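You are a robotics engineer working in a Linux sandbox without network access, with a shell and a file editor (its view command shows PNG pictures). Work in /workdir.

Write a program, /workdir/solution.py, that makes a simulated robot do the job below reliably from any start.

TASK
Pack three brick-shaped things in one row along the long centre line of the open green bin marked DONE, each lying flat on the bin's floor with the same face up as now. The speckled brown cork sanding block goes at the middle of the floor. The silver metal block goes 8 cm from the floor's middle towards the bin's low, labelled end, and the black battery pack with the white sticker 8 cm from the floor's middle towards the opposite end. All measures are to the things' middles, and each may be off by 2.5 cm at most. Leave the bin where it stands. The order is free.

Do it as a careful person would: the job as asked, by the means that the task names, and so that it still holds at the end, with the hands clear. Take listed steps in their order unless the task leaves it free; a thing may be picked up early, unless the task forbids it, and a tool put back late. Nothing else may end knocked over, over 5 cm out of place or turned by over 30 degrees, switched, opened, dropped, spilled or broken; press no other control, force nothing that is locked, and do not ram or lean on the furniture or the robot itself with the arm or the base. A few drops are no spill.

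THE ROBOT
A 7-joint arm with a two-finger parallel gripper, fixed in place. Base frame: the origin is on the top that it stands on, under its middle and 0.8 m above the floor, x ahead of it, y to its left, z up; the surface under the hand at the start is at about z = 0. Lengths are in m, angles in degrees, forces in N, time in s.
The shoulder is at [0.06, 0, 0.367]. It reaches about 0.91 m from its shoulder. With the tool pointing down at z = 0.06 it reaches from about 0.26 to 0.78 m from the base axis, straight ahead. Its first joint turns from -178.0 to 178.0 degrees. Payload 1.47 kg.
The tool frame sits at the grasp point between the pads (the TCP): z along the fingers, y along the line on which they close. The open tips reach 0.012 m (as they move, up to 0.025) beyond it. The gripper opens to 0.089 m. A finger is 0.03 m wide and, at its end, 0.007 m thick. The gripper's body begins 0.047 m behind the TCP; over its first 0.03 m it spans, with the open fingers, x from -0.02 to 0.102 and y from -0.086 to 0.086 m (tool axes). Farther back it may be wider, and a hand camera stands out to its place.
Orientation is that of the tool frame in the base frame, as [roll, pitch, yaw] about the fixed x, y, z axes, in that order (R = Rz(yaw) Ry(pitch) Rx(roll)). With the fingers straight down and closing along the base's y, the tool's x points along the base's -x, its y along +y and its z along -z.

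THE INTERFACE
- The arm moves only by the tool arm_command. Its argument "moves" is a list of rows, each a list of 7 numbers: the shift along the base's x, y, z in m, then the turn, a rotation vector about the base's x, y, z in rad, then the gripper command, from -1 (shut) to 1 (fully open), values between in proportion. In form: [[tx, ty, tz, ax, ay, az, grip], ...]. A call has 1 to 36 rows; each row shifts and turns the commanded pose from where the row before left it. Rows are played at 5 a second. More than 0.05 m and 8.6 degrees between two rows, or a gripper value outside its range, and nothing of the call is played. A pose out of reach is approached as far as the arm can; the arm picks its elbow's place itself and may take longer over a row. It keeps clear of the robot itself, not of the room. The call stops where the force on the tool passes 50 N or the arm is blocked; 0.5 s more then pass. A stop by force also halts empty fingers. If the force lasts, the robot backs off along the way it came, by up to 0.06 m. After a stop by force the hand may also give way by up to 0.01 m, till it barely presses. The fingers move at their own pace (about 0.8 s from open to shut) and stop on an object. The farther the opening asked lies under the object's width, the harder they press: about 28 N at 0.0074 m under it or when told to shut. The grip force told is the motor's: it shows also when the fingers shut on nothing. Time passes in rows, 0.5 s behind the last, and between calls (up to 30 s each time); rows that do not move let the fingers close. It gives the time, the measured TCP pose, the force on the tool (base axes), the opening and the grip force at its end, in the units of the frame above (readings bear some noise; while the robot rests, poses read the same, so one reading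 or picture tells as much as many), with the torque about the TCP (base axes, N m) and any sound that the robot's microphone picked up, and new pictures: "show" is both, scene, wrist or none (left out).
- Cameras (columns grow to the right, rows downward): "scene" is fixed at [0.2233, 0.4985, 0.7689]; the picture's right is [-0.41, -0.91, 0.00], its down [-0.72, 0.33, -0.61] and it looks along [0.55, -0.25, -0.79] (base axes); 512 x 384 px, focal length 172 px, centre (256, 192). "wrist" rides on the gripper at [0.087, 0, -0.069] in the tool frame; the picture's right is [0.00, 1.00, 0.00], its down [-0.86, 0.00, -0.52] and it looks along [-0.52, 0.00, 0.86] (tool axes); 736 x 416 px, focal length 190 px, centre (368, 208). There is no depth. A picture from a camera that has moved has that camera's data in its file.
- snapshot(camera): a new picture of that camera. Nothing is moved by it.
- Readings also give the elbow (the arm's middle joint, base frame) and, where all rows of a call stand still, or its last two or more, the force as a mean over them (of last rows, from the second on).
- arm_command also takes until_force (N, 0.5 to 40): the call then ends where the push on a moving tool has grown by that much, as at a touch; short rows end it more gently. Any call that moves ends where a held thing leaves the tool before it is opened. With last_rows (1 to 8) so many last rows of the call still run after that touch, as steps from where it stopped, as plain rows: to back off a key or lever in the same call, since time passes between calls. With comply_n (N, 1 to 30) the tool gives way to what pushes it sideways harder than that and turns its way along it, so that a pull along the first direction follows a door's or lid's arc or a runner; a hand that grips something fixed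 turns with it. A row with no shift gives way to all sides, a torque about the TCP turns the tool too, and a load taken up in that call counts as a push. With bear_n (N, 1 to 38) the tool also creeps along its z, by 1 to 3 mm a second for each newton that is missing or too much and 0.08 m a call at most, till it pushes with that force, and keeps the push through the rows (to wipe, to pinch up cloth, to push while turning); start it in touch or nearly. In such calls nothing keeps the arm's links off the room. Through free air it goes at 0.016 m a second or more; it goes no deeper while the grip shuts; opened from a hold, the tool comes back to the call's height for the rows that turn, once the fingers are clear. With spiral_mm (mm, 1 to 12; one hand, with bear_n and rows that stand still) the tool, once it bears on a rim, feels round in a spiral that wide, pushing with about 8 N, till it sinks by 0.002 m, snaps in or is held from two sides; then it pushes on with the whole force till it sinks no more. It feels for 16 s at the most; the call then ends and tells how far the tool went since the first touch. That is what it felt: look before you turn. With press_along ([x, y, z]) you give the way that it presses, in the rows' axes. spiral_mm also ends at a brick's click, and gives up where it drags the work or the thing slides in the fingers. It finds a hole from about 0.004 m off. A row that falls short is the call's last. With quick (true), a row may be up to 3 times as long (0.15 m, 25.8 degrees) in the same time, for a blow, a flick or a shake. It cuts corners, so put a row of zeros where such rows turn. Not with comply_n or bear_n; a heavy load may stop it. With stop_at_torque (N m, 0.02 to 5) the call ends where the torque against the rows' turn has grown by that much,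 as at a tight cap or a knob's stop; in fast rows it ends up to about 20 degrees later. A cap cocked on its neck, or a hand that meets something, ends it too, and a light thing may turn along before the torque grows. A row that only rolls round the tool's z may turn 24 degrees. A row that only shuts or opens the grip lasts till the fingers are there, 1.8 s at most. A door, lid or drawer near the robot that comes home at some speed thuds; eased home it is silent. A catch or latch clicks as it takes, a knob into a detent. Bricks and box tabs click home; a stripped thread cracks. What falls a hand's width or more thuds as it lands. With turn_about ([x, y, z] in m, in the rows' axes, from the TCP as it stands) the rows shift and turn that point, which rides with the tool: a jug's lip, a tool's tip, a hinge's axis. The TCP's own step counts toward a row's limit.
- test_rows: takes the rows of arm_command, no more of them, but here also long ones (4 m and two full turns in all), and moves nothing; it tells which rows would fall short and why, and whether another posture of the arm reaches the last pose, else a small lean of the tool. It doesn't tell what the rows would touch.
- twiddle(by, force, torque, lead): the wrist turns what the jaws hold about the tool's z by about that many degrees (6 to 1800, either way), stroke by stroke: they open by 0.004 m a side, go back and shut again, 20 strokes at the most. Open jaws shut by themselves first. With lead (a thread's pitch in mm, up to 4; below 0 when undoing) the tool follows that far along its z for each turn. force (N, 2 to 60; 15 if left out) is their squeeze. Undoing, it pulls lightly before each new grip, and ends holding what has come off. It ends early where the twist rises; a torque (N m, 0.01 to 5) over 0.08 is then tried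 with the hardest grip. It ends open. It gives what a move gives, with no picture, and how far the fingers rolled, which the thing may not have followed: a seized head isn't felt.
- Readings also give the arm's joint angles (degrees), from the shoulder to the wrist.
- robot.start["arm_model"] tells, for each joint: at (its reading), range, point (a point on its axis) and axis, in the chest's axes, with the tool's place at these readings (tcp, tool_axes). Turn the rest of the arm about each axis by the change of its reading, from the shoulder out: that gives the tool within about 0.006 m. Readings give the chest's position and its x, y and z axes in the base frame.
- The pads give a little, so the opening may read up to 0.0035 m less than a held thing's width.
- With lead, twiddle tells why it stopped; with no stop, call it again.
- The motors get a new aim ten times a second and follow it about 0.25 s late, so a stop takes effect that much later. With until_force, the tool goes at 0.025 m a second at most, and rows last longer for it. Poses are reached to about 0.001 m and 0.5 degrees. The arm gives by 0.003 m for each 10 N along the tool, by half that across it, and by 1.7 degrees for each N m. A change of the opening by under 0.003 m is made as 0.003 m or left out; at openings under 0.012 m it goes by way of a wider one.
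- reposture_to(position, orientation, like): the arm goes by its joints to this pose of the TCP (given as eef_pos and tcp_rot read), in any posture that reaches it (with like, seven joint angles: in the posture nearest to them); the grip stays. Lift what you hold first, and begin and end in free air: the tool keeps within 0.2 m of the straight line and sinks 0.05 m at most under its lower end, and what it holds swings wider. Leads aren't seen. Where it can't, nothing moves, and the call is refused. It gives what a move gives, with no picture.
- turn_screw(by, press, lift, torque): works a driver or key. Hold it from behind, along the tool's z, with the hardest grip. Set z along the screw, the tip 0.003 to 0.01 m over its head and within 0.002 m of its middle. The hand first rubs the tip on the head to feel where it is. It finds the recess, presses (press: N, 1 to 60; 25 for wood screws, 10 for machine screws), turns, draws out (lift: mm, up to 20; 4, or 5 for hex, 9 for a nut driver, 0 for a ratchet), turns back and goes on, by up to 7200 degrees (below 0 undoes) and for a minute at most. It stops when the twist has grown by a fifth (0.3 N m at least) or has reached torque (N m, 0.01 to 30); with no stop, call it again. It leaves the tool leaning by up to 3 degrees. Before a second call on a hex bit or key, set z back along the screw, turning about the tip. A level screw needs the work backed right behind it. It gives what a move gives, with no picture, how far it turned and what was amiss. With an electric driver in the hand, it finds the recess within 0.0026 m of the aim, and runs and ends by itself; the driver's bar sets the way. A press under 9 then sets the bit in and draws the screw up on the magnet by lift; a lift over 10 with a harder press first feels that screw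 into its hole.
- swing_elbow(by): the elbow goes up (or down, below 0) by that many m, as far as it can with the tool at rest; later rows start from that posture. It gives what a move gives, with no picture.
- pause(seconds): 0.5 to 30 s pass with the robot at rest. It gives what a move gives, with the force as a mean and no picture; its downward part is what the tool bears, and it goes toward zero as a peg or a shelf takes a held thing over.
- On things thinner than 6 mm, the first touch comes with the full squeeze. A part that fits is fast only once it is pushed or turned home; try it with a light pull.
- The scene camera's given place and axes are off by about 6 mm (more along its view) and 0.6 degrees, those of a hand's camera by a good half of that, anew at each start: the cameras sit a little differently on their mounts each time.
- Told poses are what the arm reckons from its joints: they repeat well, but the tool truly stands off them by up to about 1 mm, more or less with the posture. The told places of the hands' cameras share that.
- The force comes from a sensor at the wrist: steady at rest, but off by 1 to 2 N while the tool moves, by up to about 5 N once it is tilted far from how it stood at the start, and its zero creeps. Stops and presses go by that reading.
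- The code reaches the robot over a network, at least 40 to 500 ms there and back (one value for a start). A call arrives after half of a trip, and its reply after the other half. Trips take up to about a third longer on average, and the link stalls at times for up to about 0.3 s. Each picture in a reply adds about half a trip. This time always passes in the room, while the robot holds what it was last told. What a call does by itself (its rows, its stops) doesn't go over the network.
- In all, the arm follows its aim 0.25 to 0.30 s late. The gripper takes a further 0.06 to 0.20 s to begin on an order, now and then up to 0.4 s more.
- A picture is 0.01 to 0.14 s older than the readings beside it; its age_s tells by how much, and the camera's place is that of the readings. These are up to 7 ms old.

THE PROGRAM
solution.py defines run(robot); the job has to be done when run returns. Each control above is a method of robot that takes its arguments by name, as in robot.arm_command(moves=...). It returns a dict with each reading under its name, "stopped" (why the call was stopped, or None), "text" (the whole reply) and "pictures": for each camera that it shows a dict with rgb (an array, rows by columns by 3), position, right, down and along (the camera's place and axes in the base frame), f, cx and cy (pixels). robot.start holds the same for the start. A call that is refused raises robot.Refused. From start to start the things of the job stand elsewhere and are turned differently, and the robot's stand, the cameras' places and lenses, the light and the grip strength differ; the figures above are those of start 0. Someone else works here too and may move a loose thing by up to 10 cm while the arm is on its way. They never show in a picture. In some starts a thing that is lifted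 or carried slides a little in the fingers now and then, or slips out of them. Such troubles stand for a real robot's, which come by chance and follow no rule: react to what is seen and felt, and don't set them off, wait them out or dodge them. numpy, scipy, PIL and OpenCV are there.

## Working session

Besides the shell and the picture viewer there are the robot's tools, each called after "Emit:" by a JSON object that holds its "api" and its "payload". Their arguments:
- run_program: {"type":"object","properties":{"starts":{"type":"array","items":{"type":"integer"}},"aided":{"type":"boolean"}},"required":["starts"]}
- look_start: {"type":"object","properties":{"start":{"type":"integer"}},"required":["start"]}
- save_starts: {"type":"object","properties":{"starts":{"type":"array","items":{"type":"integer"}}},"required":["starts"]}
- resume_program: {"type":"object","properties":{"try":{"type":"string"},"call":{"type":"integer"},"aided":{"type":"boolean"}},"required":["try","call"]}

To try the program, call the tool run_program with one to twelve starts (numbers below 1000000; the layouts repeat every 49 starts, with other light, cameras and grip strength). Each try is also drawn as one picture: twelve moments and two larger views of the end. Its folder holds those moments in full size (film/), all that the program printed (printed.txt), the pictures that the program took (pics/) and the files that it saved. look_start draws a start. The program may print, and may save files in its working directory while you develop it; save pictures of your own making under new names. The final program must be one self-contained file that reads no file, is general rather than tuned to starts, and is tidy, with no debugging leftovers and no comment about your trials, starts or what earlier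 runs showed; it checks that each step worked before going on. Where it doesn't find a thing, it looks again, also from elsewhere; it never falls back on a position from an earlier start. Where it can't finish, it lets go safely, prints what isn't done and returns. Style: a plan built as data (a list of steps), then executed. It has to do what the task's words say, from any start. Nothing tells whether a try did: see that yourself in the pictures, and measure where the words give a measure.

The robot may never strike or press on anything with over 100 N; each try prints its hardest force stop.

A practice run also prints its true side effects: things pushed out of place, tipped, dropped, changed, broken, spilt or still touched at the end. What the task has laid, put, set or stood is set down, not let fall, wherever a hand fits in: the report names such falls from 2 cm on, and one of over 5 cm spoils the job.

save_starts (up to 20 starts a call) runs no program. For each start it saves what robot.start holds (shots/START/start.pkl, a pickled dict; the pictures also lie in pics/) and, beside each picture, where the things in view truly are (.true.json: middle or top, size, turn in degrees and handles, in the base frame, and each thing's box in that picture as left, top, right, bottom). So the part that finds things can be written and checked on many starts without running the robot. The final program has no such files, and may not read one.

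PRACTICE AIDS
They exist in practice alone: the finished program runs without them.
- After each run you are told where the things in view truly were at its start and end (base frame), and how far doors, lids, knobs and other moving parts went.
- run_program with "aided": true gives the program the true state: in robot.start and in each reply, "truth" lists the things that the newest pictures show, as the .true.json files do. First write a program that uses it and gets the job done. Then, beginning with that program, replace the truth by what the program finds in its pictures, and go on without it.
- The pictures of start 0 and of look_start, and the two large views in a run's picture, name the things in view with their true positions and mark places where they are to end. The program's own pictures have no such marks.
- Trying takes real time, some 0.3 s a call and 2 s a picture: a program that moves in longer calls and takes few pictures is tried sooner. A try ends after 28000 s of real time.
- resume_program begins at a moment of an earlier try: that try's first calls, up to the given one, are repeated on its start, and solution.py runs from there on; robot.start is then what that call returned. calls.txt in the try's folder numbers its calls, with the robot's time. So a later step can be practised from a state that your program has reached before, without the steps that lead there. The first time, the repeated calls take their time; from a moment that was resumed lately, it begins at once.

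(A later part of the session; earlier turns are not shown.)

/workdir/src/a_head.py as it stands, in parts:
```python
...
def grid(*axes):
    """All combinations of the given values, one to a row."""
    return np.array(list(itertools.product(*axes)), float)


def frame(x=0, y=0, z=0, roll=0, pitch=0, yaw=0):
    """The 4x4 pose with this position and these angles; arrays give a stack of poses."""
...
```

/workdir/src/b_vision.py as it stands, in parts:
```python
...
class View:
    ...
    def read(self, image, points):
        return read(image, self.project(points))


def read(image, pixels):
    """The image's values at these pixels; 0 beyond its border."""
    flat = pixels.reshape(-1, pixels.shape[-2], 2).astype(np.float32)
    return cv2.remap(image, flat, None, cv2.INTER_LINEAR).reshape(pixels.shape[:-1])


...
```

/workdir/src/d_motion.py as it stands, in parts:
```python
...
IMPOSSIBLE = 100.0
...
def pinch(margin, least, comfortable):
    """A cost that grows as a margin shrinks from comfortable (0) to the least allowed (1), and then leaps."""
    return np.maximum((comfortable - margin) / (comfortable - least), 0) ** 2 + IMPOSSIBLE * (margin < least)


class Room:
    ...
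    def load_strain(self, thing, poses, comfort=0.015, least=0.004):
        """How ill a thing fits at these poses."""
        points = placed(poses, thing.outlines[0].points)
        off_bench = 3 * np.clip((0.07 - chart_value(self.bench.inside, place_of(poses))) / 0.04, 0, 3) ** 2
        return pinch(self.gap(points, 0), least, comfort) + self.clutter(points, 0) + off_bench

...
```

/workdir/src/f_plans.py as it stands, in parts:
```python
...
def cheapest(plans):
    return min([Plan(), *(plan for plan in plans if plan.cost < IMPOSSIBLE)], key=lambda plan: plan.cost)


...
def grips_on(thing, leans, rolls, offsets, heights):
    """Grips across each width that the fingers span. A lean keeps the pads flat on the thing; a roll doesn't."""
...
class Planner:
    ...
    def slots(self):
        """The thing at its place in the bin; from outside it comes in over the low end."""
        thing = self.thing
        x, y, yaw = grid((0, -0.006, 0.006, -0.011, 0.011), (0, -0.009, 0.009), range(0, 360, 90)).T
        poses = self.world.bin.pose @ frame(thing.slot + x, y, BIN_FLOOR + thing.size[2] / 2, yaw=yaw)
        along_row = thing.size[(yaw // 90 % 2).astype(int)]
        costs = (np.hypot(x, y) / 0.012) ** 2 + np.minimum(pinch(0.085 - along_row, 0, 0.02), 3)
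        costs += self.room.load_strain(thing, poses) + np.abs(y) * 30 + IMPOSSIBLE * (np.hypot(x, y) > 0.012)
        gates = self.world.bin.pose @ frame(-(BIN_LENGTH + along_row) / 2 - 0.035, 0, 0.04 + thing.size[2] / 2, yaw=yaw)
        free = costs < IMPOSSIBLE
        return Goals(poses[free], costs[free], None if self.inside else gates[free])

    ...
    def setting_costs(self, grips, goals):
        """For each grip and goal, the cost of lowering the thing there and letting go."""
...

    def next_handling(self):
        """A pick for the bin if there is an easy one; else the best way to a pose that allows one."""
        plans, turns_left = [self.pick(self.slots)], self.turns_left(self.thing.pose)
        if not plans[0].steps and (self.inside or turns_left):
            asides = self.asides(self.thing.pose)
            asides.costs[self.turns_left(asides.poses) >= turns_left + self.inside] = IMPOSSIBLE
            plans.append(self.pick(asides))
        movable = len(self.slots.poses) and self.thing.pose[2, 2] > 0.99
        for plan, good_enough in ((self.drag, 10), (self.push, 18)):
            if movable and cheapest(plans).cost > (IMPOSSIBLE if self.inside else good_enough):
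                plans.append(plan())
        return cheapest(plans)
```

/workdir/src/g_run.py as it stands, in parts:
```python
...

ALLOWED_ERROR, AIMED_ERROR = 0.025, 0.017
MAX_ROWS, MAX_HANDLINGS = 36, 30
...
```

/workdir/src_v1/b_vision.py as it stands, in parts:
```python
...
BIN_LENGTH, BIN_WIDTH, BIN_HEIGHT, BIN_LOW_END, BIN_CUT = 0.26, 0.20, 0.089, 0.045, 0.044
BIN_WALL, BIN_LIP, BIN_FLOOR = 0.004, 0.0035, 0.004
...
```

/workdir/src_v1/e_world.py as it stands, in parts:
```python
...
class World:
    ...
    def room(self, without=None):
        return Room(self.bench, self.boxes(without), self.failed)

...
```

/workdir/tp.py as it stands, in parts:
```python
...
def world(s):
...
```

```bash
cd /workdir && cat src/b_vision.py
```

```text
# ---------------------------------------------------------------- what is looked for


@dataclass
class Outline:
    """Points on a body's edges, where `inside` colour meets `outside` colour when the edge is a contour."""
    edges: list  # per edge: start, end, the two face normals, the outward direction
    inside: str
    outside: str
    weight: float = 1.0

    def __post_init__(self):
        start, end, *normals = np.swapaxes(np.array(self.edges, float), 0, 1)
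        lengths = np.linalg.norm(end - start, axis=1)
        counts = np.ceil(min(6 * len(lengths), 70) * lengths / lengths.sum()).astype(int)
        edge = np.repeat(np.arange(len(counts)), counts)
        share = np.concatenate([(np.arange(count) + 0.8) / (count + 0.6) for count in counts])
        self.points = start[edge] + share[:, None] * (end - start)[edge]
        self.spans = ((end - start) / counts[:, None])[edge]
        self.first, self.second, self.outward = (normal[edge] for normal in normals)


def solid_edges(corners):
    """The edges of the convex body with these corners."""
    hull = ConvexHull(corners)
    normals = hull.equations[:, :3]
    return [(*hull.points[np.delete(hull.simplices[face], corner)], normals[face], normals[other], normals[face] + normals[other])
            for face, others in enumerate(hull.neighbors) for corner, other in enumerate(others)
            if face < other and normals[face] @ normals[other] < 0.98]


def bevelled(size, top, bottom):
    """The corners of a box whose upper and lower corners are cut back by these widths."""
    cuts = np.where(CORNERS[:, 2:] > 0, top, bottom)
    return np.vstack([CORNERS * (size - 2 * cuts * (1 - axis)) for axis in np.eye(3)])


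def decal_edges(middle, across, along, normal):
    corners = np.array(middle) + np.array([(-1, -1), (1, -1), (1, 1), (-1, 1)]) @ np.array([across, along]) / 2
    return [(a, b, normal, (0, 0, 0), (a + b) / 2 - middle) for a, b in zip(corners, np.roll(corners, -1, 0))]


BIN_LENGTH, BIN_WIDTH, BIN_HEIGHT, BIN_LOW_END, BIN_CUT = 0.26, 0.20, 0.089, 0.045, 0.044
BIN_WALL, BIN_LIP, BIN_FLOOR = 0.004, 0.0035, 0.004


def bin_walls(pose):
    x, y, thick = BIN_LENGTH / 2, BIN_WIDTH / 2, BIN_WALL + BIN_LIP
    inset = (BIN_WALL - BIN_LIP) / 2
    walls = [Box(frame(end * (x - BIN_WALL / 2), 0, height / 2), (BIN_WALL, BIN_WIDTH, height))
             for end, height in ((1, BIN_HEIGHT), (-1, BIN_LOW_END + 0.003))]
    for side in (inset - y, y - inset):
        walls += [Box(frame(BIN_CUT / 2, side, BIN_HEIGHT / 2), (BIN_LENGTH - BIN_CUT, thick, BIN_HEIGHT)),
                  Box(frame(BIN_CUT - x, side, 0.045, pitch=45), (0.064, thick, 0.064))]
    return [Box(pose @ wall.pose, wall.size) for wall in walls]


def finger_outline(opening):
    """The finger ends as a picture shows them, less their bevelled tips."""
    size, tip = np.array([FINGER_WIDTH + 0.002, FINGER_THICKNESS, 0.012]), tip_reach(opening) - 0.0033
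    edges = [edge for side in (-1, 1)
             for edge in solid_edges(CORNERS * size + (0, side * (opening + FINGER_THICKNESS) / 2, tip - size[2] / 2))
             if max(edge[0][2], edge[1][2]) > tip - 0.001]
    return Outline(edges, "black", "not black")


@dataclass(eq=False)
class Thing:
    name: str
    size: np.ndarray  # long side, short side, height
    colour: str
    outlines: list
    slot: float = None  # its goal along the bin's centre line, towards the high end
    looks: tuple = ()  # how its top and its underside differ
    pose: np.ndarray = None
    doubt: float = np.inf  # how far off the pose may be
    support: float = 0.0  # how well the last picture bore the pose out
    last_seen: np.ndarray = None
    set_down: bool = False  # the hand laid it where it is
    disturbed: bool = False  # it fell or was pushed, so it may lie on any face or lean on something

    @property
    def is_bin(self):
        return self.slot is None

    @cached_property
    def fill(self):
        """Points that show its colour from any side."""
        if self.is_bin:
            return grid(np.linspace(-0.1, 0.11, 6), np.linspace(-0.085, 0.085, 5), (0.045,))
        return grid(np.linspace(-0.4, 0.4, 5), (-0.3, 0, 0.3), (-0.1, 0.35)) * self.size

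    def boxes(self):
        if self.pose is None:
            return []
        return bin_walls(self.pose) if self.is_bin else [Box(self.pose, self.size)]


def make_bricks():
    """The three things, in the order in which none has to be carried over another."""
    battery, cork, silver = np.array([(0.075, 0.05, 0.045), (0.11, 0.062, 0.03), (0.07, 0.045, 0.022)])
    sticker = Outline(decal_edges((0, 0, battery[2] / 2), (0.036, 0, 0), (0, 0.038, 0), UP), "white", "black")
    return [Thing("battery pack", battery, "black or white",
                  [Outline(solid_edges(bevelled(battery, 0.006, 0.006)), "black", "not black"), sticker], 0.08, ("white", "black")),
            Thing("cork sanding block", cork, "cork",
                  [Outline(solid_edges(bevelled(cork, 0.003, 0.002)), "cork", "not cork")], 0.0, ("speckled", "not speckled")),
            Thing("silver block", silver, "grey", [Outline(solid_edges(CORNERS * silver), "dull", "green")], -0.08)]


def make_bin():
    """The bin; its frame lies under the floor's middle, with x towards the high end."""
    x, y = BIN_LENGTH / 2, BIN_WIDTH / 2
    side = np.array([(-x, y, 0), (x, y, 0), (-x, y, BIN_LOW_END),
                     (BIN_CUT - x, y + BIN_LIP, BIN_HEIGHT), (x, y + BIN_LIP, BIN_HEIGHT)])
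    label = decal_edges((-x, 0, 0.022), (0, 0.155, 0), (0, 0, 0.035), (-1, 0, 0))
    return Thing("bin", np.array([BIN_LENGTH, BIN_WIDTH, BIN_HEIGHT]), "bin", [
        Outline(solid_edges(np.vstack([side, side * [1, -1, 1]])), "bin", "not bin"), Outline(label, "dull", "green", 0.3)])


# ---------------------------------------------------------------- pictures


def above(values, level, softness):
    return 0.5 + 0.5 * np.tanh((values - level) / softness)


def colour_maps(rgb):
    """For each kind of surface, how much each pixel looks like it (0 to 1)."""
    smooth = cv2.GaussianBlur(rgb.astype(np.float32), (0, 0), 0.6) + 8
    light = smooth[..., 1]
    red, blue = np.log(smooth[..., 0] / light), np.log(smooth[..., 2] / light)
    grain = np.abs(np.log(light / cv2.GaussianBlur(light, (0, 0), 3)))
    matlike = (red < -0.35) & (blue < -0.1) & (blue > -0.42) & (light > 55)
    mat_red, mat_blue, mat_light = ((np.median(red[matlike]), np.median(blue[matlike]), np.percentile(light[matlike], 60))
                                    if matlike.mean() > 0.02 else (-0.65, -0.27, 115.0))
    light, pale = light / mat_light, 0.55 * max(mat_red, -0.7)
    green = above(-red, -pale, 0.08) * above(-blue, 0.04, 0.06)
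    bin_green = green * above(-blue, 0.14 - mat_blue, 0.05)
    plain = above(-np.hypot(red, blue), -0.3, 0.08)
    maps = {"green": green, "bin": bin_green, "mat": green - bin_green, "plain": plain, "bright": above(light, 1.05, 0.1),
            "cork": above(red, 0.02, 0.08) * above(-blue, 0.17, 0.06) * above(blue + 1.5 * red, -0.55, 0.1),
            "speckled": above(cv2.GaussianBlur(grain, (0, 0), 3), 0.03, 0.01),
            "dull": above(-np.hypot(red, blue), pale - 0.03, 0.08) * above(light, 0.42, 0.08),
            "grey": plain * above(light, 0.62, 0.08), "white": plain * above(light, 1.0, 0.2),
            "black": above(-light, -0.72, 0.12) * above(red, -0.42, 0.1)}
    maps["black or white"] = np.maximum(maps["black"], plain)
    maps.update({"not " + name: 1 - maps[name] for name in ("bin", "cork", "speckled", "black")})
    return {name: values.astype(np.float32) for name, values in maps.items()}


class View:
    """One picture with its camera; `hand` is the tool's pose and opening if the camera rides on it."""

    def __init__(self, picture, hand=None):
        self.told_eye = self.eye = np.array(picture["position"], float)
        self.axes = np.array([picture[name] for name in ("right", "down", "along")], float)
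        self.focal, self.centre = picture["f"], np.array([picture["cx"], picture["cy"]]) - 0.5
        self.maps, self.blurs, self.hand = colour_maps(picture["rgb"]), {}, hand
        self.height, self.width = picture["rgb"].shape[:2]
        pixels = np.stack(np.meshgrid(np.arange(0.5, self.width, 2), np.arange(0.5, self.height, 2)), -1)
        self.rays = unit((pixels - self.centre) / self.focal @ self.axes[:2] + self.axes[2])
        self.correct(np.zeros(3), 0.005)

    def correct(self, mount_error, doubt=0.0015):
        """Moves a hand camera to where it truly sits, and notes which pixels the hand covers."""
        self.open = np.ones(self.rays.shape[:2], bool)
        if self.hand is None:
            return
        tool, opening = self.hand
        self.eye = self.told_eye + tool[:3, :3] @ mount_error
        spheres = hand_spheres(opening)[:FINGER_SPHERES]
        towards = placed(tool, spheres[:, :3]) - self.eye
        self.open = (self.rays @ towards.T < np.sqrt(dot(towards, towards) - (spheres[:, 3] + doubt) ** 2)).all(-1)
        body_edge = self.project(placed(tool, np.array([[0.025, 0, -0.047 + doubt]])))[0, 1]
        self.open[int(body_edge / 2):] = False

    def project(self, points):
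        seen = (points - self.eye) @ self.axes.T
        pixels = seen[..., :2] / np.maximum(seen[..., 2:], 1e-3) * self.focal + self.centre
        return np.where(seen[..., 2:] > 0.01, np.clip(pixels, -1e4, 1e4), -1e4)

    def colour(self, name, blur=0.0):
        level = int(np.round(2 * np.log2(max(blur, 0.5))))
        if (name, level) not in self.blurs:
            self.blurs[name, level] = cv2.GaussianBlur(self.maps[name], (0, 0), 2 ** (level / 2))
        return self.blurs[name, level]

    def unhidden(self, boxes, nearer_than=np.inf):
        """The pixels that show neither the hand nor one of the boxes."""
        clear = self.open.copy()
        for box in boxes:
            corners = self.project(placed(box.pose, CORNERS * box.size)) / 2
            behind = corners.min() == -5e3
            (left, top), (right, bottom) = np.maximum([corners.min(0), corners.max(0) + 2 + behind * 1e4], 0).astype(int)
            window = np.s_[top:bottom, left:right]
            clear[window] &= box.ray_length(self.eye, self.rays[window]) >= nearer_than
        return cv2.resize(clear.astype(np.float32), (self.width, self.height))

    def read(self, image, points):
        return read(image, self.project(points))


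def read(image, pixels):
    """The image's values at these pixels; 0 beyond its border."""
    flat = pixels.reshape(-1, pixels.shape[-2], 2).astype(np.float32)
    return cv2.remap(image, flat, None, cv2.INTER_LINEAR).reshape(pixels.shape[:-1])


@dataclass
class Trace:
    """What a view shows across the points of a contour; one row for each pose."""
    points: np.ndarray
    across: np.ndarray  # the direction out of the contour, square to the line of sight
    in_sight: np.ndarray  # each point's share of the contour, 0 where it is hidden
    strength: np.ndarray  # how clearly there is an edge near it
    offset: np.ndarray  # how far out that edge lies


def trace(view, mask, outline, poses, step, strict):
    """Looks across the outline's contour, four steps to each side, for its edge in the picture."""
    points = placed(poses, outline.points)
    rays = unit(points - view.eye)
    contour = (dot(turned(poses, outline.first), rays) < 0) != (dot(turned(poses, outline.second), rays) < 0)
    across = np.cross(turned(poses, outline.spans), rays)
    lengths = contour * np.linalg.norm(across, axis=-1)
    across = unit(across) * np.sign(dot(across, turned(poses, outline.outward)))[..., None]
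    pixel = max(np.median((points - view.eye) @ view.axes[2]), 0.05) / view.focal
    step, steps = max(step, 0.7 * pixel), np.arange(-6, 7)
    pixels = view.project(points)
    line = pixels[..., None, :] + steps[:, None] * (view.project(points + step * across) - pixels)[..., None, :]
    inside, outside = (read(view.colour(name, 0.6 * step / pixel), line) for name in (outline.inside, outline.outside))
    contrast = inside[..., :-4] * outside[..., 4:] * np.exp(-(steps[2:-2] / 4.5) ** 4)
    offset = step * (contrast ** 3 @ steps[2:-2]) / (np.sum(contrast ** 3, -1) + 1e-6)
    in_sight = lengths * read(mask, line[..., [4, 8], :]).prod(-1) / (lengths.sum(-1, keepdims=True) + 1e-9)
    strength = above(contrast.max(-1), 0.4, 0.15) / (1 + (offset / (2 * step)) ** 4) ** strict
    return Trace(points, across, in_sight, strength, offset)


ANY_WAY = np.eye(6)  # ways to move, as rows: shift along and turn about the base axes
ON_THE_LEVEL, SHIFTING = ANY_WAY[[0, 1, 5]], ANY_WAY[:3]


@dataclass
class Fit:
    pose: np.ndarray
    support: float  # how well the pictures bear it out, 0 to 1
    in_sight: float  # share of its contour that isn't hidden
    doubt: float

    @property
    def merit(self):
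        return self.support * self.in_sight ** 0.25


class Fitter:
    """Fits a thing's outlines to a set of views, in which the boxes may hide part of it."""

    def __init__(self, thing, views, near, boxes, freedoms=ON_THE_LEVEL):
        self.thing, self.views, self.freedoms, self.lever = thing, views, freedoms, thing.size[0] / 3
        ranges = [np.linalg.norm(view.eye - near) for view in views]
        self.masks = [view.unhidden(boxes, np.inf if thing.is_bin else far) for view, far in zip(views, ranges)]
        doubts = np.array([0.01 * far + (0.001 if view.hand else 0.01) for view, far in zip(views, ranges)])
        self.weights, self.doubt = 1 / doubts / np.sum(1 / doubts), doubts.min()

    def traces(self, poses, step, strict=False):
        return [(weight * outline.weight, trace(view, mask, outline, poses, step, strict)) for outline in self.thing.outlines
                for view, mask, weight in zip(self.views, self.masks, self.weights)]

    def equations(self, poses, traces):
        """The least-squares equations for the move that lays each pose's contour on the edges found."""
        matrix = vector = 0
        for weight, found in traces:
            turning = np.cross(found.points - place_of(poses)[:, None], found.across) / self.lever
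            slopes = np.concatenate([found.across, turning], -1) @ self.freedoms.T
            weighted = np.swapaxes(slopes * (weight * found.in_sight * found.strength)[..., None], 1, 2)
            matrix, vector = matrix + weighted @ slopes, vector + weighted @ found.offset[..., None]
        return matrix + 0.01 * np.eye(len(self.freedoms)), vector

    def improved(self, poses, step):
        moves = np.linalg.solve(*self.equations(poses, self.traces(poses, step)))[..., 0] @ self.freedoms
        poses = shifted(poses, moves[:, :3])
        poses[:, :3, :3] = Rotation.from_rotvec(moves[:, 3:] / self.lever).as_matrix() @ poses[:, :3, :3]
        return poses

    def filled(self, poses):
        """How much of the thing shows its colour at each pose, as far as it is in sight."""
        points, shown, in_sight = placed(poses, self.thing.fill), 0.01, 0.02
        for view, mask, weight in zip(self.views, self.masks, self.weights):
            seen = weight * view.read(mask, points)
            shown += np.mean(seen * view.read(view.maps[self.thing.colour], points), -1)
            in_sight += np.mean(seen, -1)
        return shown / in_sight

    def right_way_round(self, pose):
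        """Above 0 where the thing's top and underside look as they should at this pose, below 0 where not."""
        evidence = 0
        for side, colour in zip((0.5, -0.5), self.thing.looks):
            points = placed(pose, grid((-0.2, -0.1, 0, 0.1, 0.2), (-0.25, 0, 0.25), (side,)) * self.thing.size)
            for view, mask, weight in zip(self.views, self.masks, self.weights):
                facing = np.clip(unit(view.eye - points) @ pose[:3, 2] * side * 4 - 0.3, 0, 1) * view.read(mask, points)
                evidence += weight * np.mean(facing * (view.read(view.colour(colour), points) - 0.5))
        return evidence

    def judged(self, poses, step=0.0012):
        """The fits of these poses, the best first."""
        traces = self.traces(poses, step, strict=True)
        sums = np.array([[weight * np.sum(found.in_sight * found.strength, -1), weight * found.in_sight.sum(-1)]
                         for weight, found in traces])
        confirmed, in_sight = np.swapaxes(sums.reshape(len(self.thing.outlines), -1, 2, len(poses)).sum(1), 0, 1)
        supports = np.minimum(confirmed.sum(0) / (in_sight.sum(0) + 0.04), np.min((2 * confirmed + 0.1) / (in_sight + 0.1), 0)
                              + self.thing.is_bin)
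        supports *= np.minimum(1, self.filled(poses) / 0.75)
        firmness = np.linalg.eigvalsh(self.equations(poses, traces)[0])[:, 0]
        fits = map(Fit, poses, supports, in_sight[0], self.doubt * np.sqrt(0.3 / np.minimum(firmness, 0.3)))
        return sorted(fits, key=lambda fit: -fit.support)

    def refined(self, poses, step, kept=6):
        """Draws the poses onto the picture's edges, from coarse steps to fine; the best fit comes first."""
        while step > 0.0005:
            poses = self.improved(self.improved(poses, step), step)
            step *= 0.6
            if len(poses) > kept:
                poses = np.array([fit.pose for fit in self.judged(poses, step)[:max(kept, len(poses) // 2)]])
        return self.judged(poses)


def mount_error(view):
    """Where the hand camera sits, against its told place, as the fingers in its picture show."""
    tool, opening = view.hand
    fingers = Thing("fingers", np.full(3, FINGER_WIDTH), "black", [finger_outline(opening)], 0)
    fitter = Fitter(fingers, [view], place_of(tool), [], SHIFTING)
    fitter.masks = [np.ones_like(view.maps["mat"])]
    return place_of(inverse(fitter.refined(tool[None], 0.002)[0].pose) @ tool)


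# ---------------------------------------------------------------- the bench from above

CELL = 0.005
CHART_CORNER = np.array([-0.8, -1.2])
CHART = np.stack(np.meshgrid(np.arange(-0.8, 1.3, CELL), np.arange(-1.2, 1.2, CELL)), -1)


def chart_points(height):
    return np.concatenate([CHART, np.full(CHART.shape[:2] + (1,), height)], -1)


def chart_value(chart, points):
    cells = np.clip(np.round((points[..., :2] - CHART_CORNER) / CELL).astype(int), 0, np.array(chart.shape[::-1]) - 1)
    return chart[cells[..., 1], cells[..., 0]]


def spread(chart, metres):
    return cv2.GaussianBlur(chart, (0, 0), metres / CELL)


def likely_places(thing, view, allowed, count=4):
    """The places on the chart where the view shows a patch of the thing's colours and size."""
    points = chart_points(thing.size[2] / (2 if thing.is_bin else 1))
    mask = view.unhidden([PLATE, ARM_FOOT])
    if thing.colour == "black or white" and not thing.disturbed:
        dark, light = (view.read(view.maps[colour] * mask, points) for colour in ("black", "white"))
        response = 4 * (spread(light, 0.012) - spread(light, 0.045)) * spread(dark, 0.022)
    else:
        patch = view.read(view.maps[thing.colour] * mask, points)
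        response = spread(patch, thing.size[1] / 4) - spread(patch, thing.size[0] * 0.6)
    peaks = (response == maximum_filter(response, int(thing.size[1] / CELL))) & (response > 0.12) & allowed
    return CHART[peaks][np.argsort(-response[peaks])[:count]]


def fit_near(thing, views, spot, boxes):
    """Fits a thing that lies flat at about this spot, however it is turned; the best fit comes first."""
    fitter = Fitter(thing, views, spot, boxes)
    fits = fitter.refined(frame(*spot, yaw=np.arange(0, 180, 15)), thing.size[1] / 10)
    if thing.is_bin:
        turns = np.array([fit.pose for fit in fits[:3]])[:, None] @ frame(yaw=np.arange(0, 360, 90))
        fits = fitter.refined(turns.reshape(-1, 4, 4), 0.012, kept=12)
    return fits


FACES = frame(roll=[0, 180, 90, -90, 0, 0], pitch=[0, 0, 0, 0, 90, -90])  # a thing turned to lie on each of its faces
HALF_TURNS = frame(roll=[0, 180])


def face_of(poses):
    """Which of FACES a thing at these poses is nearest to; 0 is the right way up."""
    return np.argmax(poses[..., 2, :3] @ FACES[:, 2, :3].T, -1)


def resting_poses(thing, ground, yaws):
    """The thing on each of its faces and turned by each of the yaws, over this point on the ground."""
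    lying = shifted(FACES, (np.abs(FACES[:, 2, :3]) @ thing.size / 2)[:, None] * UP)
    return (frame(*ground, yaw=yaws) @ lying[:, None]).reshape(-1, 4, 4)


def fit_tumbled(thing, views, ground, boxes):
    """Fits a thing near this point on the ground that may lie on any face, or lean on something."""
    poses, step = resting_poses(thing, ground, np.arange(0, 180, 22.5)), thing.size[1] / 10
    fitter = Fitter(thing, views, ground, boxes)
    fits = fitter.refined(poses, step, kept=12)
    if fits[0].support < 0.88:
        tilts = frame(roll=[0, 30, -30, 0, 0], pitch=[0, 0, 0, 30, -30])
        poses = shifted(poses[:, None] @ tilts, 0.015 * UP).reshape(-1, 4, 4)
        leaning = Fitter(thing, views, ground, boxes, ANY_WAY).refined(poses, step, kept=24)
        fits += [Fit(fit.pose, fit.support - 0.05, fit.in_sight, fitter.doubt) for fit in leaning]
    fits = [Fit(fit.pose @ turn, fit.support, fit.in_sight, fit.doubt) for fit in fits for turn in HALF_TURNS]
    return max(fits, key=lambda fit: fit.merit + 0.02 * fit.pose[2, 2] + 0.5 * fitter.right_way_round(fit.pose))
```

View /workdir/start0/pics/000_scene.png

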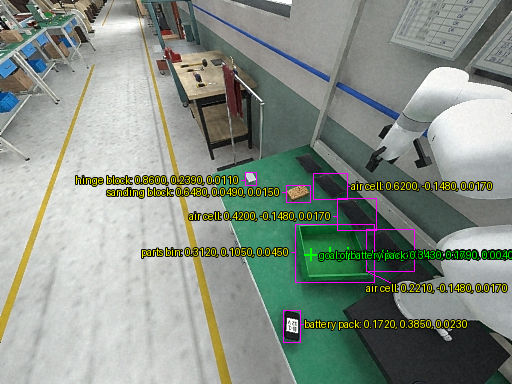

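```bash
cd /workdir && export OMP_NUM_THREADS=1 && time python tp.py 2 3 5 9 2>&1 | cut -c1-170
```

```text
 2 bat pick  0.9 R0.28 [ -0.   0. -15.] 0.8s w 0.05 [74.  0.] 0 face 0 c0.8 GATE ['29 z0.05', '12 z0.07'] 1.1s
 2 cor drag 15.0 R0.62 [ -0.   0. -95.] 1.6s move [0.04 0.  ] 0
 2 cor drag 15.0 R0.66 [ -0.   0. -95.] 1.6s move [0.   0.04] 0
 2 cor drag 15.0 R0.67 [ 0.  0. 81.] 1.6s move [-0.02   0.035] 0
 2 cor drag 15.0 R0.65 [  -0.    0. -102.] 1.5s move [0.04 0.  ] 0
 2 cor drag 15.0 R0.69 [ 0.  0. 79.] 1.5s move [-0.035 -0.02 ] 0
 2 cor drag 15.0 R0.66 [  -0.    0. -100.] 1.5s move [0.035 0.02 ] 0
 2 sil pick  0.6 R0.64 [ 0.  0. 67.] 1.0s w 0.07 [-80.   0.] -90 face 0 c0.0 GATE ['10 z0.05', '7 z0.07'] 0.1s
 3 bat pick  0.6 R0.57 [  -0.    0. -109.] 0.7s w 0.05 [74.  0.] 0 face 0 c0.5 GATE ['15 z0.05', '15 z0.12'] 0.7s
 3 cor drag 15.2 R0.28 [-4. -9. 68.] 1.6s move [-0.035 -0.02 ] 0
 3 cor drag 15.2 R0.24 [  -3.  -10. -105.] 1.6s move [ 0.   -0.04] 0
 3 cor drag 15.1 R0.23 [  1.  20. -94.] 1.6s move [ 0.   -0.04] 0
 3 cor drag 15.1 R0.23 [ -2.  20. -84.] 1.7s move [ 0.02  -0.035] 0
 3 cor drag 15.0 R0.26 [ -2.  10. -77.] 1.6s move [0.   0.04] 0
 3 cor drag 15.0 R0.25 [-1. 10. 94.] 1.6s move [ 0.   -0.04] 0
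 3 sil pick  1.5 R0.23 [ -7.   7. -45.] 0.8s w 0.07 [-80.   0.] -90 face 0 c0.8 GATE ['9 z0.07', '8 z0.07'] 0.3s
 5 bat pick  0.8 R0.28 [-18.  -8.  23.] 0.7s w 0.075 [80.  0.] -90 face 0 c0.0 GATE ['35 z0.05', '14 z0.07'] 1.3s
 5 cor pick  1.9 R0.73 [  7.  -1. -97.] 0.4s w 0.062 [-6.  0.] 90 face 0 c0.3 GATE ['22 z0.05', '11 z0.07'] 0.3s
 5 sil pick  0.6 R0.66 [  -0.    0. -111.] 0.7s w 0.07 [-80.   0.] -90 face 0 c0.0 GATE ['14 z0.05', '8 z0.07'] 0.2s
 9 bat pick  1.9 R0.28 [  12.   16. -126.] 0.8s w 0.075 [74.  0.] 90 face 0 c0.4 GATE ['26 z0.21', '16 z0.12'] 0.3s
 9 cor pick  5.8 R0.71 [ -0.   0. -89.] 0.3s w 0.062 [-11.   0.] 90 face 0 c5.3 over ['19 z0.12'] 0.5s
 9 sil pick  1.0 R0.66 [  3.  20. -99.] 0.6s w 0.07 [-80.  -0.] 90 face 0 c0.0 GATE ['24 z0.06', '8 z0.07'] 0.6s
real	0m36.018s
user	0m35.345s
sys	0m0.663s
```

```bash
cd /workdir && export OMP_NUM_THREADS=1 && python - <<'E'
import re
p='src/f_plans.py';s=open(p).read()
old=s[s.index('        """The thing at its place in the bin; from outside'):s.index('        gates = self.world.bin.pose @ frame(-(BIN_LENGTH')]
new='''        """The thing at its place in the bin; from outside it comes in over the low end."""
        thing = self.thing
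        x, y, yaw = grid((0, -0.005, 0.005, -0.01, 0.01, -0.015, 0.015), (0, -0.009, 0.009), range(0, 360, 90)).T
        poses = self.world.bin.pose @ frame(thing.slot + x, y, BIN_FLOOR + thing.size[2] / 2, yaw=yaw)
        along_row = thing.size[(yaw // 90 % 2).astype(int)]
        costs = (np.hypot(x, y) / 0.012) ** 2 + np.abs(y) * 30 + IMPOSSIBLE * (np.hypot(x, y) > 0.016)
        costs += self.room.load_strain(thing, poses) + 3 * (along_row > 0.08)
        if thing.slot:  # the fingers need room beside the middle thing
            costs += pinch(np.abs(thing.slot + x) - along_row / 2, 0.052, 0.064)
'''
s=s.replace(old,new)
s=s.replace('''        movable = len(self.slots.poses) and self.thing.pose[2, 2] > 0.99
''','''        movable = self.thing.pose[2, 2] > 0.99 and self.slot_is_open()
''')
s=s.replace('''    def next_handling(self):''','''    def slot_is_open(self):
        return any(self.setting_costs(grips, self.slots).min(initial=IMPOSSIBLE) < IMPOSSIBLE
                   for grips in grips_on(self.thing, (-20, 0, 20), (0,), (-0.5, 0, 0.5), (0.008,)))

    def next_handling(self):''')
s=s.replace('''        movable = self.thing.pose[2, 2] > 0.99 and self.slot_is_open()
        for plan, good_enough in ((self.drag, 10), (self.push, 18)):
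            if movable and cheapest(plans).cost > (IMPOSSIBLE if self.inside else good_enough):
''','''        for plan, good_enough in ((self.drag, 10), (self.push, 18)):
            if cheapest(plans).cost > (IMPOSSIBLE if self.inside else good_enough) and self.is_worth_shifting():
''')
s=s.replace('''    def slot_is_open(self):
        return any(self.setting_costs(grips, self.slots).min(initial=IMPOSSIBLE) < IMPOSSIBLE
                   for grips in grips_on(self.thing, (-20, 0, 20), (0,), (-0.5, 0, 0.5), (0.008,)))
''','''    def is_worth_shifting(self):
        """Whether the thing lies flat, and some grip could set it in its place."""
        return self.thing.pose[2, 2] > 0.99 and any(
            self.setting_costs(grips, self.slots).min(initial=IMPOSSIBLE) < IMPOSSIBLE
            for grips in grips_on(self.thing, (-20, 0, 20), (0,), (-0.5, 0, 0.5), (0.008,)))
''')
open(p,'w').write(s)
E
sed -i 's/ALLOWED_ERROR, AIMED_ERROR = 0.025, 0.017/ALLOWED_ERROR, AIMED_ERROR = 0.025, 0.019/' src/g_run.py
(time python tp.py $(seq 0 48) > v/tp_all.txt 2>&1); cut -c1-150 v/tp_all.txt | head -100
```

```text
 0 bat pick  5.2 R0.40 [ -0.  -0. -18.] 0.6s w 0.075 [85.  0.] 90 face 0 c4.3 over ['16 z0.12'] 0.3s
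 0 cor pick  4.7 R0.59 [ -0.   0. -95.] 0.7s w 0.062 [0. 0.] -90 face 0 c4.5 over ['26 z0.12'] 0.9s
 0 sil drag  9.6 R0.83 [ 39. -11. -13.] 2.0s move [-0.09  0.  ] -30
 0 sil pick  5.2 R0.75 [  15.   13. -140.] 0.5s w 0.07 [-85.   0.] 90 face 0 c4.2 over ['22 z0.11'] 0.5s
 1 bat pick  2.8 R0.21 [ -7.   7. -42.] 0.6s w 0.075 [80.  0.] 90 face 0 c1.8 GATE ['36 z0.21', '17 z0.11'] 1.1s
 1 cor pick  0.7 R0.58 [ -0.   0. -94.] 0.6s w 0.062 [-5.  0.] 90 face 0 c0.7 GATE ['14 z0.07', '10 z0.07'] 0.3s
 1 sil pick  0.6 R0.63 [  -0.    0. -109.] 0.6s w 0.07 [-85.   0.] -90 face 0 c0.2 GATE ['16 z0.05', '7 z0.07'] 0.5s
 2 bat pick  5.0 R0.28 [-19. -31.  65.] 0.6s w 0.075 [85. -9.] 90 face 0 c1.5 GATE ['32 z0.11', '13 z0.07'] 1.0s
 2 cor pick  0.7 R0.62 [ 1. 10. 85.] 0.7s w 0.062 [-5.  0.] -90 face 0 c0.5 GATE ['9 z0.05', '9 z0.07'] 0.5s
 2 sil pick  0.8 R0.64 [ 0.  0. 67.] 0.6s w 0.07 [-85.   0.] -90 face 0 c0.2 GATE ['10 z0.05', '7 z0.07'] 0.1s
 3 bat pick  1.0 R0.57 [ -0.  -0. -19.] 0.6s w 0.075 [85.  0.] -90 face 0 c0.3 GATE ['14 z0.05', '16 z0.11'] 0.6s
 3 cor pick  1.0 R0.28 [  -0.    0. -111.] 0.6s w 0.062 [-5. -0.] 90 face 0 c0.3 GATE ['30 z0.21', '10 z0.07'] 1.0s
 3 sil pick  0.9 R0.23 [ -7.   7. -45.] 0.5s w 0.07 [-85.   0.] -90 face 0 c0.2 GATE ['9 z0.05', '7 z0.07'] 0.1s
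 4 bat pick  1.4 R0.62 [  -3.  -10. -105.] 0.6s w 0.075 [85. -0.] 90 face 0 c0.3 GATE ['19 z0.05', '11 z0.07'] 0.7s
 4 cor pick  0.6 R0.23 [  -3.  -10. -105.] 0.7s w 0.062 [-5.  0.] -90 face 0 c0.4 GATE ['12 z0.05', '8 z0.07'] 0.2s
 4 sil pick  0.7 R0.26 [ -0.   0. -53.] 0.6s w 0.07 [-85.   0.] -90 face 0 c0.2 GATE ['19 z0.05', '6 z0.07'] 0.1s
 5 bat pick  1.1 R0.28 [-18.  -8.  23.] 0.6s w 0.075 [85.  0.] -90 face 0 c0.3 GATE ['35 z0.05', '14 z0.07'] 1.3s
 5 cor pick  1.7 R0.73 [  7.  -1. -97.] 0.6s w 0.062 [0. 0.] 90 face 0 c0.1 GATE ['22 z0.05', '11 z0.07'] 0.3s
 5 sil pick  0.8 R0.66 [  -0.    0. -111.] 0.5s w 0.07 [-85.   0.] -90 face 0 c0.2 GATE ['14 z0.05', '7 z0.07'] 0.1s
 6 bat pick  1.0 R0.34 [ 0.  0. 39.] 0.6s w 0.075 [85.  0.] 90 face 0 c0.3 GATE ['22 z0.21', '13 z0.07'] 0.7s
 6 cor drag  6.4 R0.78 [15.  0. 90.] 2.2s move [-0.09  0.  ] 0
 6 cor pick  0.5 R0.69 [ -0. -10. -90.] 0.8s w 0.062 [-5.  0.] 90 face 0 c0.3 GATE ['18 z0.05', '9 z0.07'] 0.8s
 6 sil drag  4.2 R0.77 [ 19.  -5. -15.] 2.5s move [-0.09  0.  ] 0
 6 sil pick  0.8 R0.68 [  -0.    0. -108.] 0.7s w 0.07 [-85.   0.] -90 face 0 c0.2 GATE ['17 z0.05', '7 z0.07'] 0.5s
 7 bat pick  6.3 R0.74 [  8.   9. -99.] 0.6s w 0.075 [85.  0.] 90 face 0 c4.5 over ['16 z0.12'] 0.3s
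 7 cor pick  5.2 R0.20 [-8. -7. 41.] 0.6s w 0.062 [-5.  0.] 90 face 0 c4.3 over ['24 z0.12'] 0.7s
 7 sil pick  5.9 R0.21 [ -8.   6. -35.] 0.6s w 0.07 [-85.   0.] 90 face 0 c4.2 over ['11 z0.08'] 0.2s
 8 bat pick  5.1 R0.34 [ 0.  0. 48.] 0.6s w 0.075 [85.  0.] 90 face 0 c4.3 over ['17 z0.12'] 0.4s
 8 cor pick  5.5 R0.72 [ 7. -1. 82.] 0.7s w 0.062 [0. 0.] 90 face 0 c4.1 over ['19 z0.12'] 0.5s
 8 sil pick  5.0 R0.57 [  -0.    0. -110.] 0.7s w 0.07 [-80.   0.] -90 face 0 c4.5 over ['19 z0.12'] 0.4s
 9 bat pick  2.7 R0.28 [  12.   16. -126.] 0.6s w 0.075 [80.  0.] 90 face 0 c1.2 GATE ['26 z0.21', '16 z0.12'] 0.3s
 9 cor pick  5.2 R0.71 [ -0.   0. -89.] 0.6s w 0.062 [-5. -0.] 90 face 0 c4.6 over ['19 z0.12'] 0.5s
 9 sil pick  1.2 R0.66 [  3.  20. -99.] 0.6s w 0.07 [-85.   0.] 90 face 0 c0.2 GATE ['24 z0.06', '7 z0.07'] 0.6s
10 bat pick  1.5 R0.41 [ 1. 10. 84.] 0.6s w 0.075 [85.  0.] -90 face 0 c0.8 GATE ['7 z0.05', '14 z0.07'] 0.3s
10 cor drag  7.7 R0.78 [ 16.  -8. -82.] 1.9s move [-0.09  0.  ] 0
10 cor pick  1.1 R0.69 [  1. -10.  94.] 0.6s w 0.062 [-5.  0.] 90 face 0 c0.3 GATE ['24 z0.05', '11 z0.07'] 1.0s
10 sil drag  5.0 R0.80 [30. -1. -2.] 2.0s move [-0.09  0.  ] -30
10 sil pick  1.2 R0.71 [  11.   17. -124.] 0.6s w 0.07 [-85.   0.] -90 face 0 c0.2 GATE ['23 z0.05', '7 z0.07'] 0.6s
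11 bat pick  1.1 R0.50 [ -0.   0. -21.] 0.6s w 0.075 [85. -0.] 90 face 0 c0.3 GATE ['14 z0.07', '14 z0.07'] 0.4s
11 cor drag  4.8 R0.18 [-24. -19.  37.] 2.0s move [ 0.075 -0.13 ] 0
11 cor pick  0.6 R0.32 [ 9.  5. 30.] 0.7s w 0.062 [-5. -0.] -90 face 0 c0.3 GATE ['22 z0.05', '10 z0.07'] 0.9s
11 sil pick  0.9 R0.31 [ -0.  -0. -22.] 0.6s w 0.07 [-85.   0.] -90 face 0 c0.2 GATE ['14 z0.05', '7 z0.07'] 0.1s
12 bat pick  2.0 R0.73 [  9.  -4. 158.] 0.6s w 0.075 [80.  0.] -90 face 0 c0.8 GATE ['22 z0.05', '12 z0.07'] 0.8s
12 cor pick  1.4 R0.22 [-10.   2.  -9.] 0.5s w 0.062 [-5.  0.] -90 face 0 c0.6 GATE ['8 z0.04', '8 z0.07'] 0.2s
12 sil pick  1.4 R0.34 [-10.   2. -13.] 0.6s w 0.07 [-85.   0.] -90 face 0 c0.2 GATE ['12 z0.05', '7 z0.07'] 0.1s
13 bat pick  1.1 R0.24 [ -8.   7. -41.] 0.6s w 0.075 [85.  0.] -90 face 0 c0.3 GATE ['14 z0.05', '13 z0.07'] 0.3s
13 cor pick  0.4 R0.64 [  -3.  -10. -106.] 0.7s w 0.062 [-5.  0.] -90 face 0 c0.3 GATE ['12 z0.08', '11 z0.07'] 0.6s
13 sil pick  0.7 R0.54 [  -0.    0. -117.] 0.7s w 0.07 [-85.   0.] 90 face 0 c0.2 GATE ['6 z0.05', '7 z0.07'] 0.1s
14 bat pick  1.2 R0.20 [-18.  -9.  25.] 0.6s w 0.075 [85.  0.] -90 face 0 c0.3 GATE ['16 z0.05', '14 z0.07'] 0.4s
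14 cor pick  1.6 R0.73 [ 7.  0. 92.] 0.7s w 0.062 [0. 0.] 90 face 0 c0.1 GATE ['27 z0.12', '10 z0.07'] 1.0s
14 sil pick  0.6 R0.63 [ -0.   0. -98.] 0.7s w 0.07 [-85.   0.] 90 face 0 c0.2 GATE ['18 z0.08', '7 z0.07'] 0.5s
15 bat pick  4.7 R0.14 [ -19.   -9. -138.] 0.6s w 0.075 [85.  0.] -90 face 0 c1.7 GATE ['14 z0.05', '12 z0.07'] 0.6s
15 cor push 18.3 R0.80 [25.  2.  5.] 6.7s move [ 0.045 -0.009] -50
15 cor pick  4.1 R0.82 [  34.   11. -154.] 0.5s w 0.062 [-10.   0.] -90 face 0 c1.5 GATE ['25 z0.06', '9 z0.11'] 0.9s
15 sil drag  6.4 R0.85 [ 48. -18. -16.] 2.0s move [-0.13   0.075] -30
15 sil pick  1.0 R0.73 [   7.    7. -136.] 0.6s w 0.07 [-85.   0.] 90 face 0 c0.2 GATE ['27 z0.07', '7 z0.07'] 0.6s
16 bat pick  7.3 R0.55 [-0.  0. -8.] 0.6s w 0.075 [85. -0.] -90 face 0 c4.3 over ['13 z0.12'] 0.2s
16 cor pick  5.2 R0.20 [-12. -16.  52.] 0.5s w 0.062 [-5. -0.] 90 face 0 c4.2 over ['37 z0.12'] 1.0s
16 sil pick  5.4 R0.33 [-7. -7. 46.] 0.5s w 0.07 [-80.  -0.] -90 face 0 c4.6 over ['35 z0.12'] 0.7s
17 bat pick  2.3 R0.22 [ -9.   5. -31.] 0.6s w 0.075 [85.  0.] 90 face 0 c0.3 GATE ['20 z0.05', '14 z0.07'] 0.8s
17 cor pick  0.6 R0.70 [ 1. 10. 84.] 0.7s w 0.062 [-5. -0.] 90 face 0 c0.3 GATE ['20 z0.05', '11 z0.07'] 0.3s
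17 sil pick  4.1 R0.75 [  14.   16. -115.] 0.5s w 0.07 [-85.   0.] -90 face 0 c0.4 GATE ['14 z0.05', '7 z0.07'] 0.1s
18 bat pick  6.1 R0.62 [ 7. 34. 78.] 0.6s w 0.075 [85.  0.] -90 face 0 c4.3 over ['13 z0.12'] 0.2s
18 cor pick  5.0 R0.23 [ -1. -10. -96.] 0.7s w 0.062 [-5.  0.] 90 face 0 c4.3 over ['44 z0.07'] 1.4s
18 sil pick  4.4 R0.37 [  -0.    0. -131.] 0.6s w 0.07 [-85.   0.] 90 face 0 c4.0 GATE ['26 z0.05', '7 z0.07'] 0.7s
19 bat pick  1.5 R0.26 [   8.   18. -114.] 0.6s w 0.075 [85.  0.] 90 face 0 c0.3 GATE ['27 z0.05', '13 z0.07'] 1.1s
19 cor pick  0.4 R0.61 [-1. 10. 94.] 0.7s w 0.062 [-5.  0.] 90 face 0 c0.3 GATE ['19 z0.05', '10 z0.07'] 0.3s
19 sil pick  0.7 R0.64 [ 0.  0. 83.] 0.6s w 0.07 [-85.   0.] 90 face 0 c0.2 GATE ['10 z0.05', '7 z0.07'] 0.1s
20 bat pick  1.0 R0.34 [ 0.  0. 35.] 0.6s w 0.075 [85.  0.] 90 face 0 c0.3 GATE ['7 z0.05', '14 z0.07'] 0.3s
20 cor push 19.2 R0.84 [38.  3.  4.] 4.5s move [0.007 0.033] -48
20 cor pick  8.9 R0.85 [43. 16. 23.] 0.5s w 0.062 [-5.  0.] 0 face 0 c5.0 GATE ['21 z0.05', '15 z0.12'] 0.8s
20 sil pick  1.7 R0.64 [ 0.  0. 71.] 0.4s w 0.07 [-90.   0.] 90 face 0 c1.2 GATE ['16 z0.07', '7 z0.07'] 0.1s
21 bat pick  5.1 R0.65 [ 0. -0.  6.] 0.6s w 0.075 [85. -0.] -90 face 0 c4.3 over ['16 z0.12'] 0.3s
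21 cor pick  5.2 R0.21 [ -6.  19. -72.] 0.6s w 0.062 [-5. -0.] -90 face 0 c4.2 over ['16 z0.10'] 0.3s
21 sil pick  5.0 R0.20 [-10.  -3.  15.] 0.6s w 0.07 [-85.  -0.] 90 face 0 c4.2 over ['25 z0.07'] 0.6s
22 bat pick  9.1 R0.29 [-28.  50. 119.] 0.6s w 0.075 [85.  9.] 90 face 0 c3.9 GATE ['31 z0.07', '15 z0.08'] 1.0s
22 cor pick  1.2 R0.51 [  -0.    0. -104.] 0.6s w 0.062 [0. 0.] 90 face 0 c1.0 GATE ['17 z0.05', '12 z0.07'] 0.7s
22 sil pick  4.4 R0.80 [ 35.  -6. 162.] 0.6s w 0.045 [-80.   0.] 90 face 0 c1.3 GATE ['23 z0.05', '7 z0.07'] 0.6s
23 bat pick  4.8 R0.28 [  -0.    0. -117.] 0.6s w 0.075 [85.  0.] 90 face 0 c4.1 GATE ['31 z0.12', '12 z0.07'] 1.1s
23 cor pick  5.3 R0.73 [  7.  -0. -93.] 0.7s w 0.062 [0. 0.] 90 face 0 c3.9 GATE ['23 z0.12', '9 z0.07'] 0.8s
23 sil pick  3.6 R0.69 [  -0.    0. -111.] 0.6s w 0.07 [-85.   0.] -90 face 0 c3.2 GATE ['16 z0.08', '7 z0.07'] 0.5s
24 bat pick  1.0 R0.27 [ -0.   0. 146.] 0.6s w 0.075 [85. -0.] -90 face 0 c0.3 GATE ['30 z0.21', '14 z0.07'] 1.0s
24 cor pick  0.4 R0.54 [ -0. -10. -91.] 0.7s w 0.062 [-5. -0.] 90 face 0 c0.3 GATE ['12 z0.05', '10 z0.07'] 0.5s
24 sil drag  4.0 R0.56 [ -0.  -0. -25.] 1.9s move [ 0.045 -0.078] 0
24 sil pick  0.7 R0.63 [  -0.    0. -110.] 0.6s w 0.07 [-85.   0.] -90 face 0 c0.2 GATE ['14 z0.05', '7 z0.07'] 0.4s
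25 bat pick  1.7 R0.63 [  0.   0. 114.] 0.6s w 0.075 [85.  0.] 90 face 0 c0.3 GATE ['19 z0.05', '13 z0.07'] 0.7s
25 cor pick  0.6 R0.31 [ 0. -0. 37.] 0.7s w 0.062 [-0.  0.] 90 face 0 c0.5 GATE ['16 z0.12', '10 z0.07'] 0.6s
25 sil pick  0.7 R0.32 [ 0.  0. 95.] 0.6s w 0.07 [-85.   0.] -90 face 0 c0.2 GATE ['21 z0.05', '7 z0.07'] 0.5s
26 bat pick  1.3 R0.68 [ 0.  0. 88.] 0.6s w 0.075 [85.  0.] -90 face 0 c0.7 GATE ['12 z0.05', '14 z0.07'] 0.6s
26 cor pick  0.9 R0.23 [ -5.   9. 119.] 0.6s w 0.062 [-5.  0.] -90 face 0 c0.3 GATE ['16 z0.05', '11 z0.07'] 0.7s
26 sil pick  2.6 R0.34 [ -0.   0. -24.] 0.6s w 0.07 [-85.   0.] 90 face 0 c0.2 GATE ['21 z0.05', '7 z0.07'] 0.6s
27 bat pick  0.9 R0.65 [  -0.    0. -121.] 0.6s w 0.075 [85.  0.] -90 face 0 c0.4 GATE ['26 z0.17', '13 z0.07'] 0.9s
27 cor pick  1.4 R0.18 [ -7. -19.  69.] 0.6s w 0.062 [-5.  0.] 90 face 0 c0.3 GATE ['22 z0.05', '10 z0.07'] 0.9s
27 sil pick  1.2 R0.18 [-20.   2.  -6.] 0.6s w 0.07 [-85.   0.] -90 face 0 c0.2 GATE ['10 z0.05', '7 z0.07'] 0.1s
28 bat pick  2.1 R0.40 [  2. -12. 133.] 0.7s w 0.075 [85. -0.] -90 face 0 c0.5 GATE ['21 z0.12', '12 z0.07'] 0.8s
28 cor pick  3.7 R0.76 [ 12. -17. 108.] 0.6s w 0.062 [-5.  0.] -90 face 0 c0.7 GATE ['28 z0.13', '9 z0.07'] 0.8s
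28 sil pick  5.1 R0.74 [ 7. 10. 89.] 0.6s w 0.07 [-85.   9.] 90 face 0 c1.3 GATE ['28 z0.20', '7 z0.07'] 0.7s
29 bat pick  5.1 R0.21 [-10.   3. -16.] 0.6s w 0.075 [85.  0.] 90 face 0 c4.3 over ['25 z0.19'] 0.5s
29 cor pick  4.3 R0.58 [ -1. -10. -97.] 0.7s w 0.062 [-5.  0.] -90 face 0 c4.3 over ['14 z0.12'] 0.4s
29 sil pick  7.0 R0.66 [  -0.    0. -107.] 0.6s w 0.07 [-80.   0.] 90 face 0 c6.6 over ['14 z0.12'] 0.3s
real	4m35.803s
user	4m31.380s
sys	0m4.928s
```

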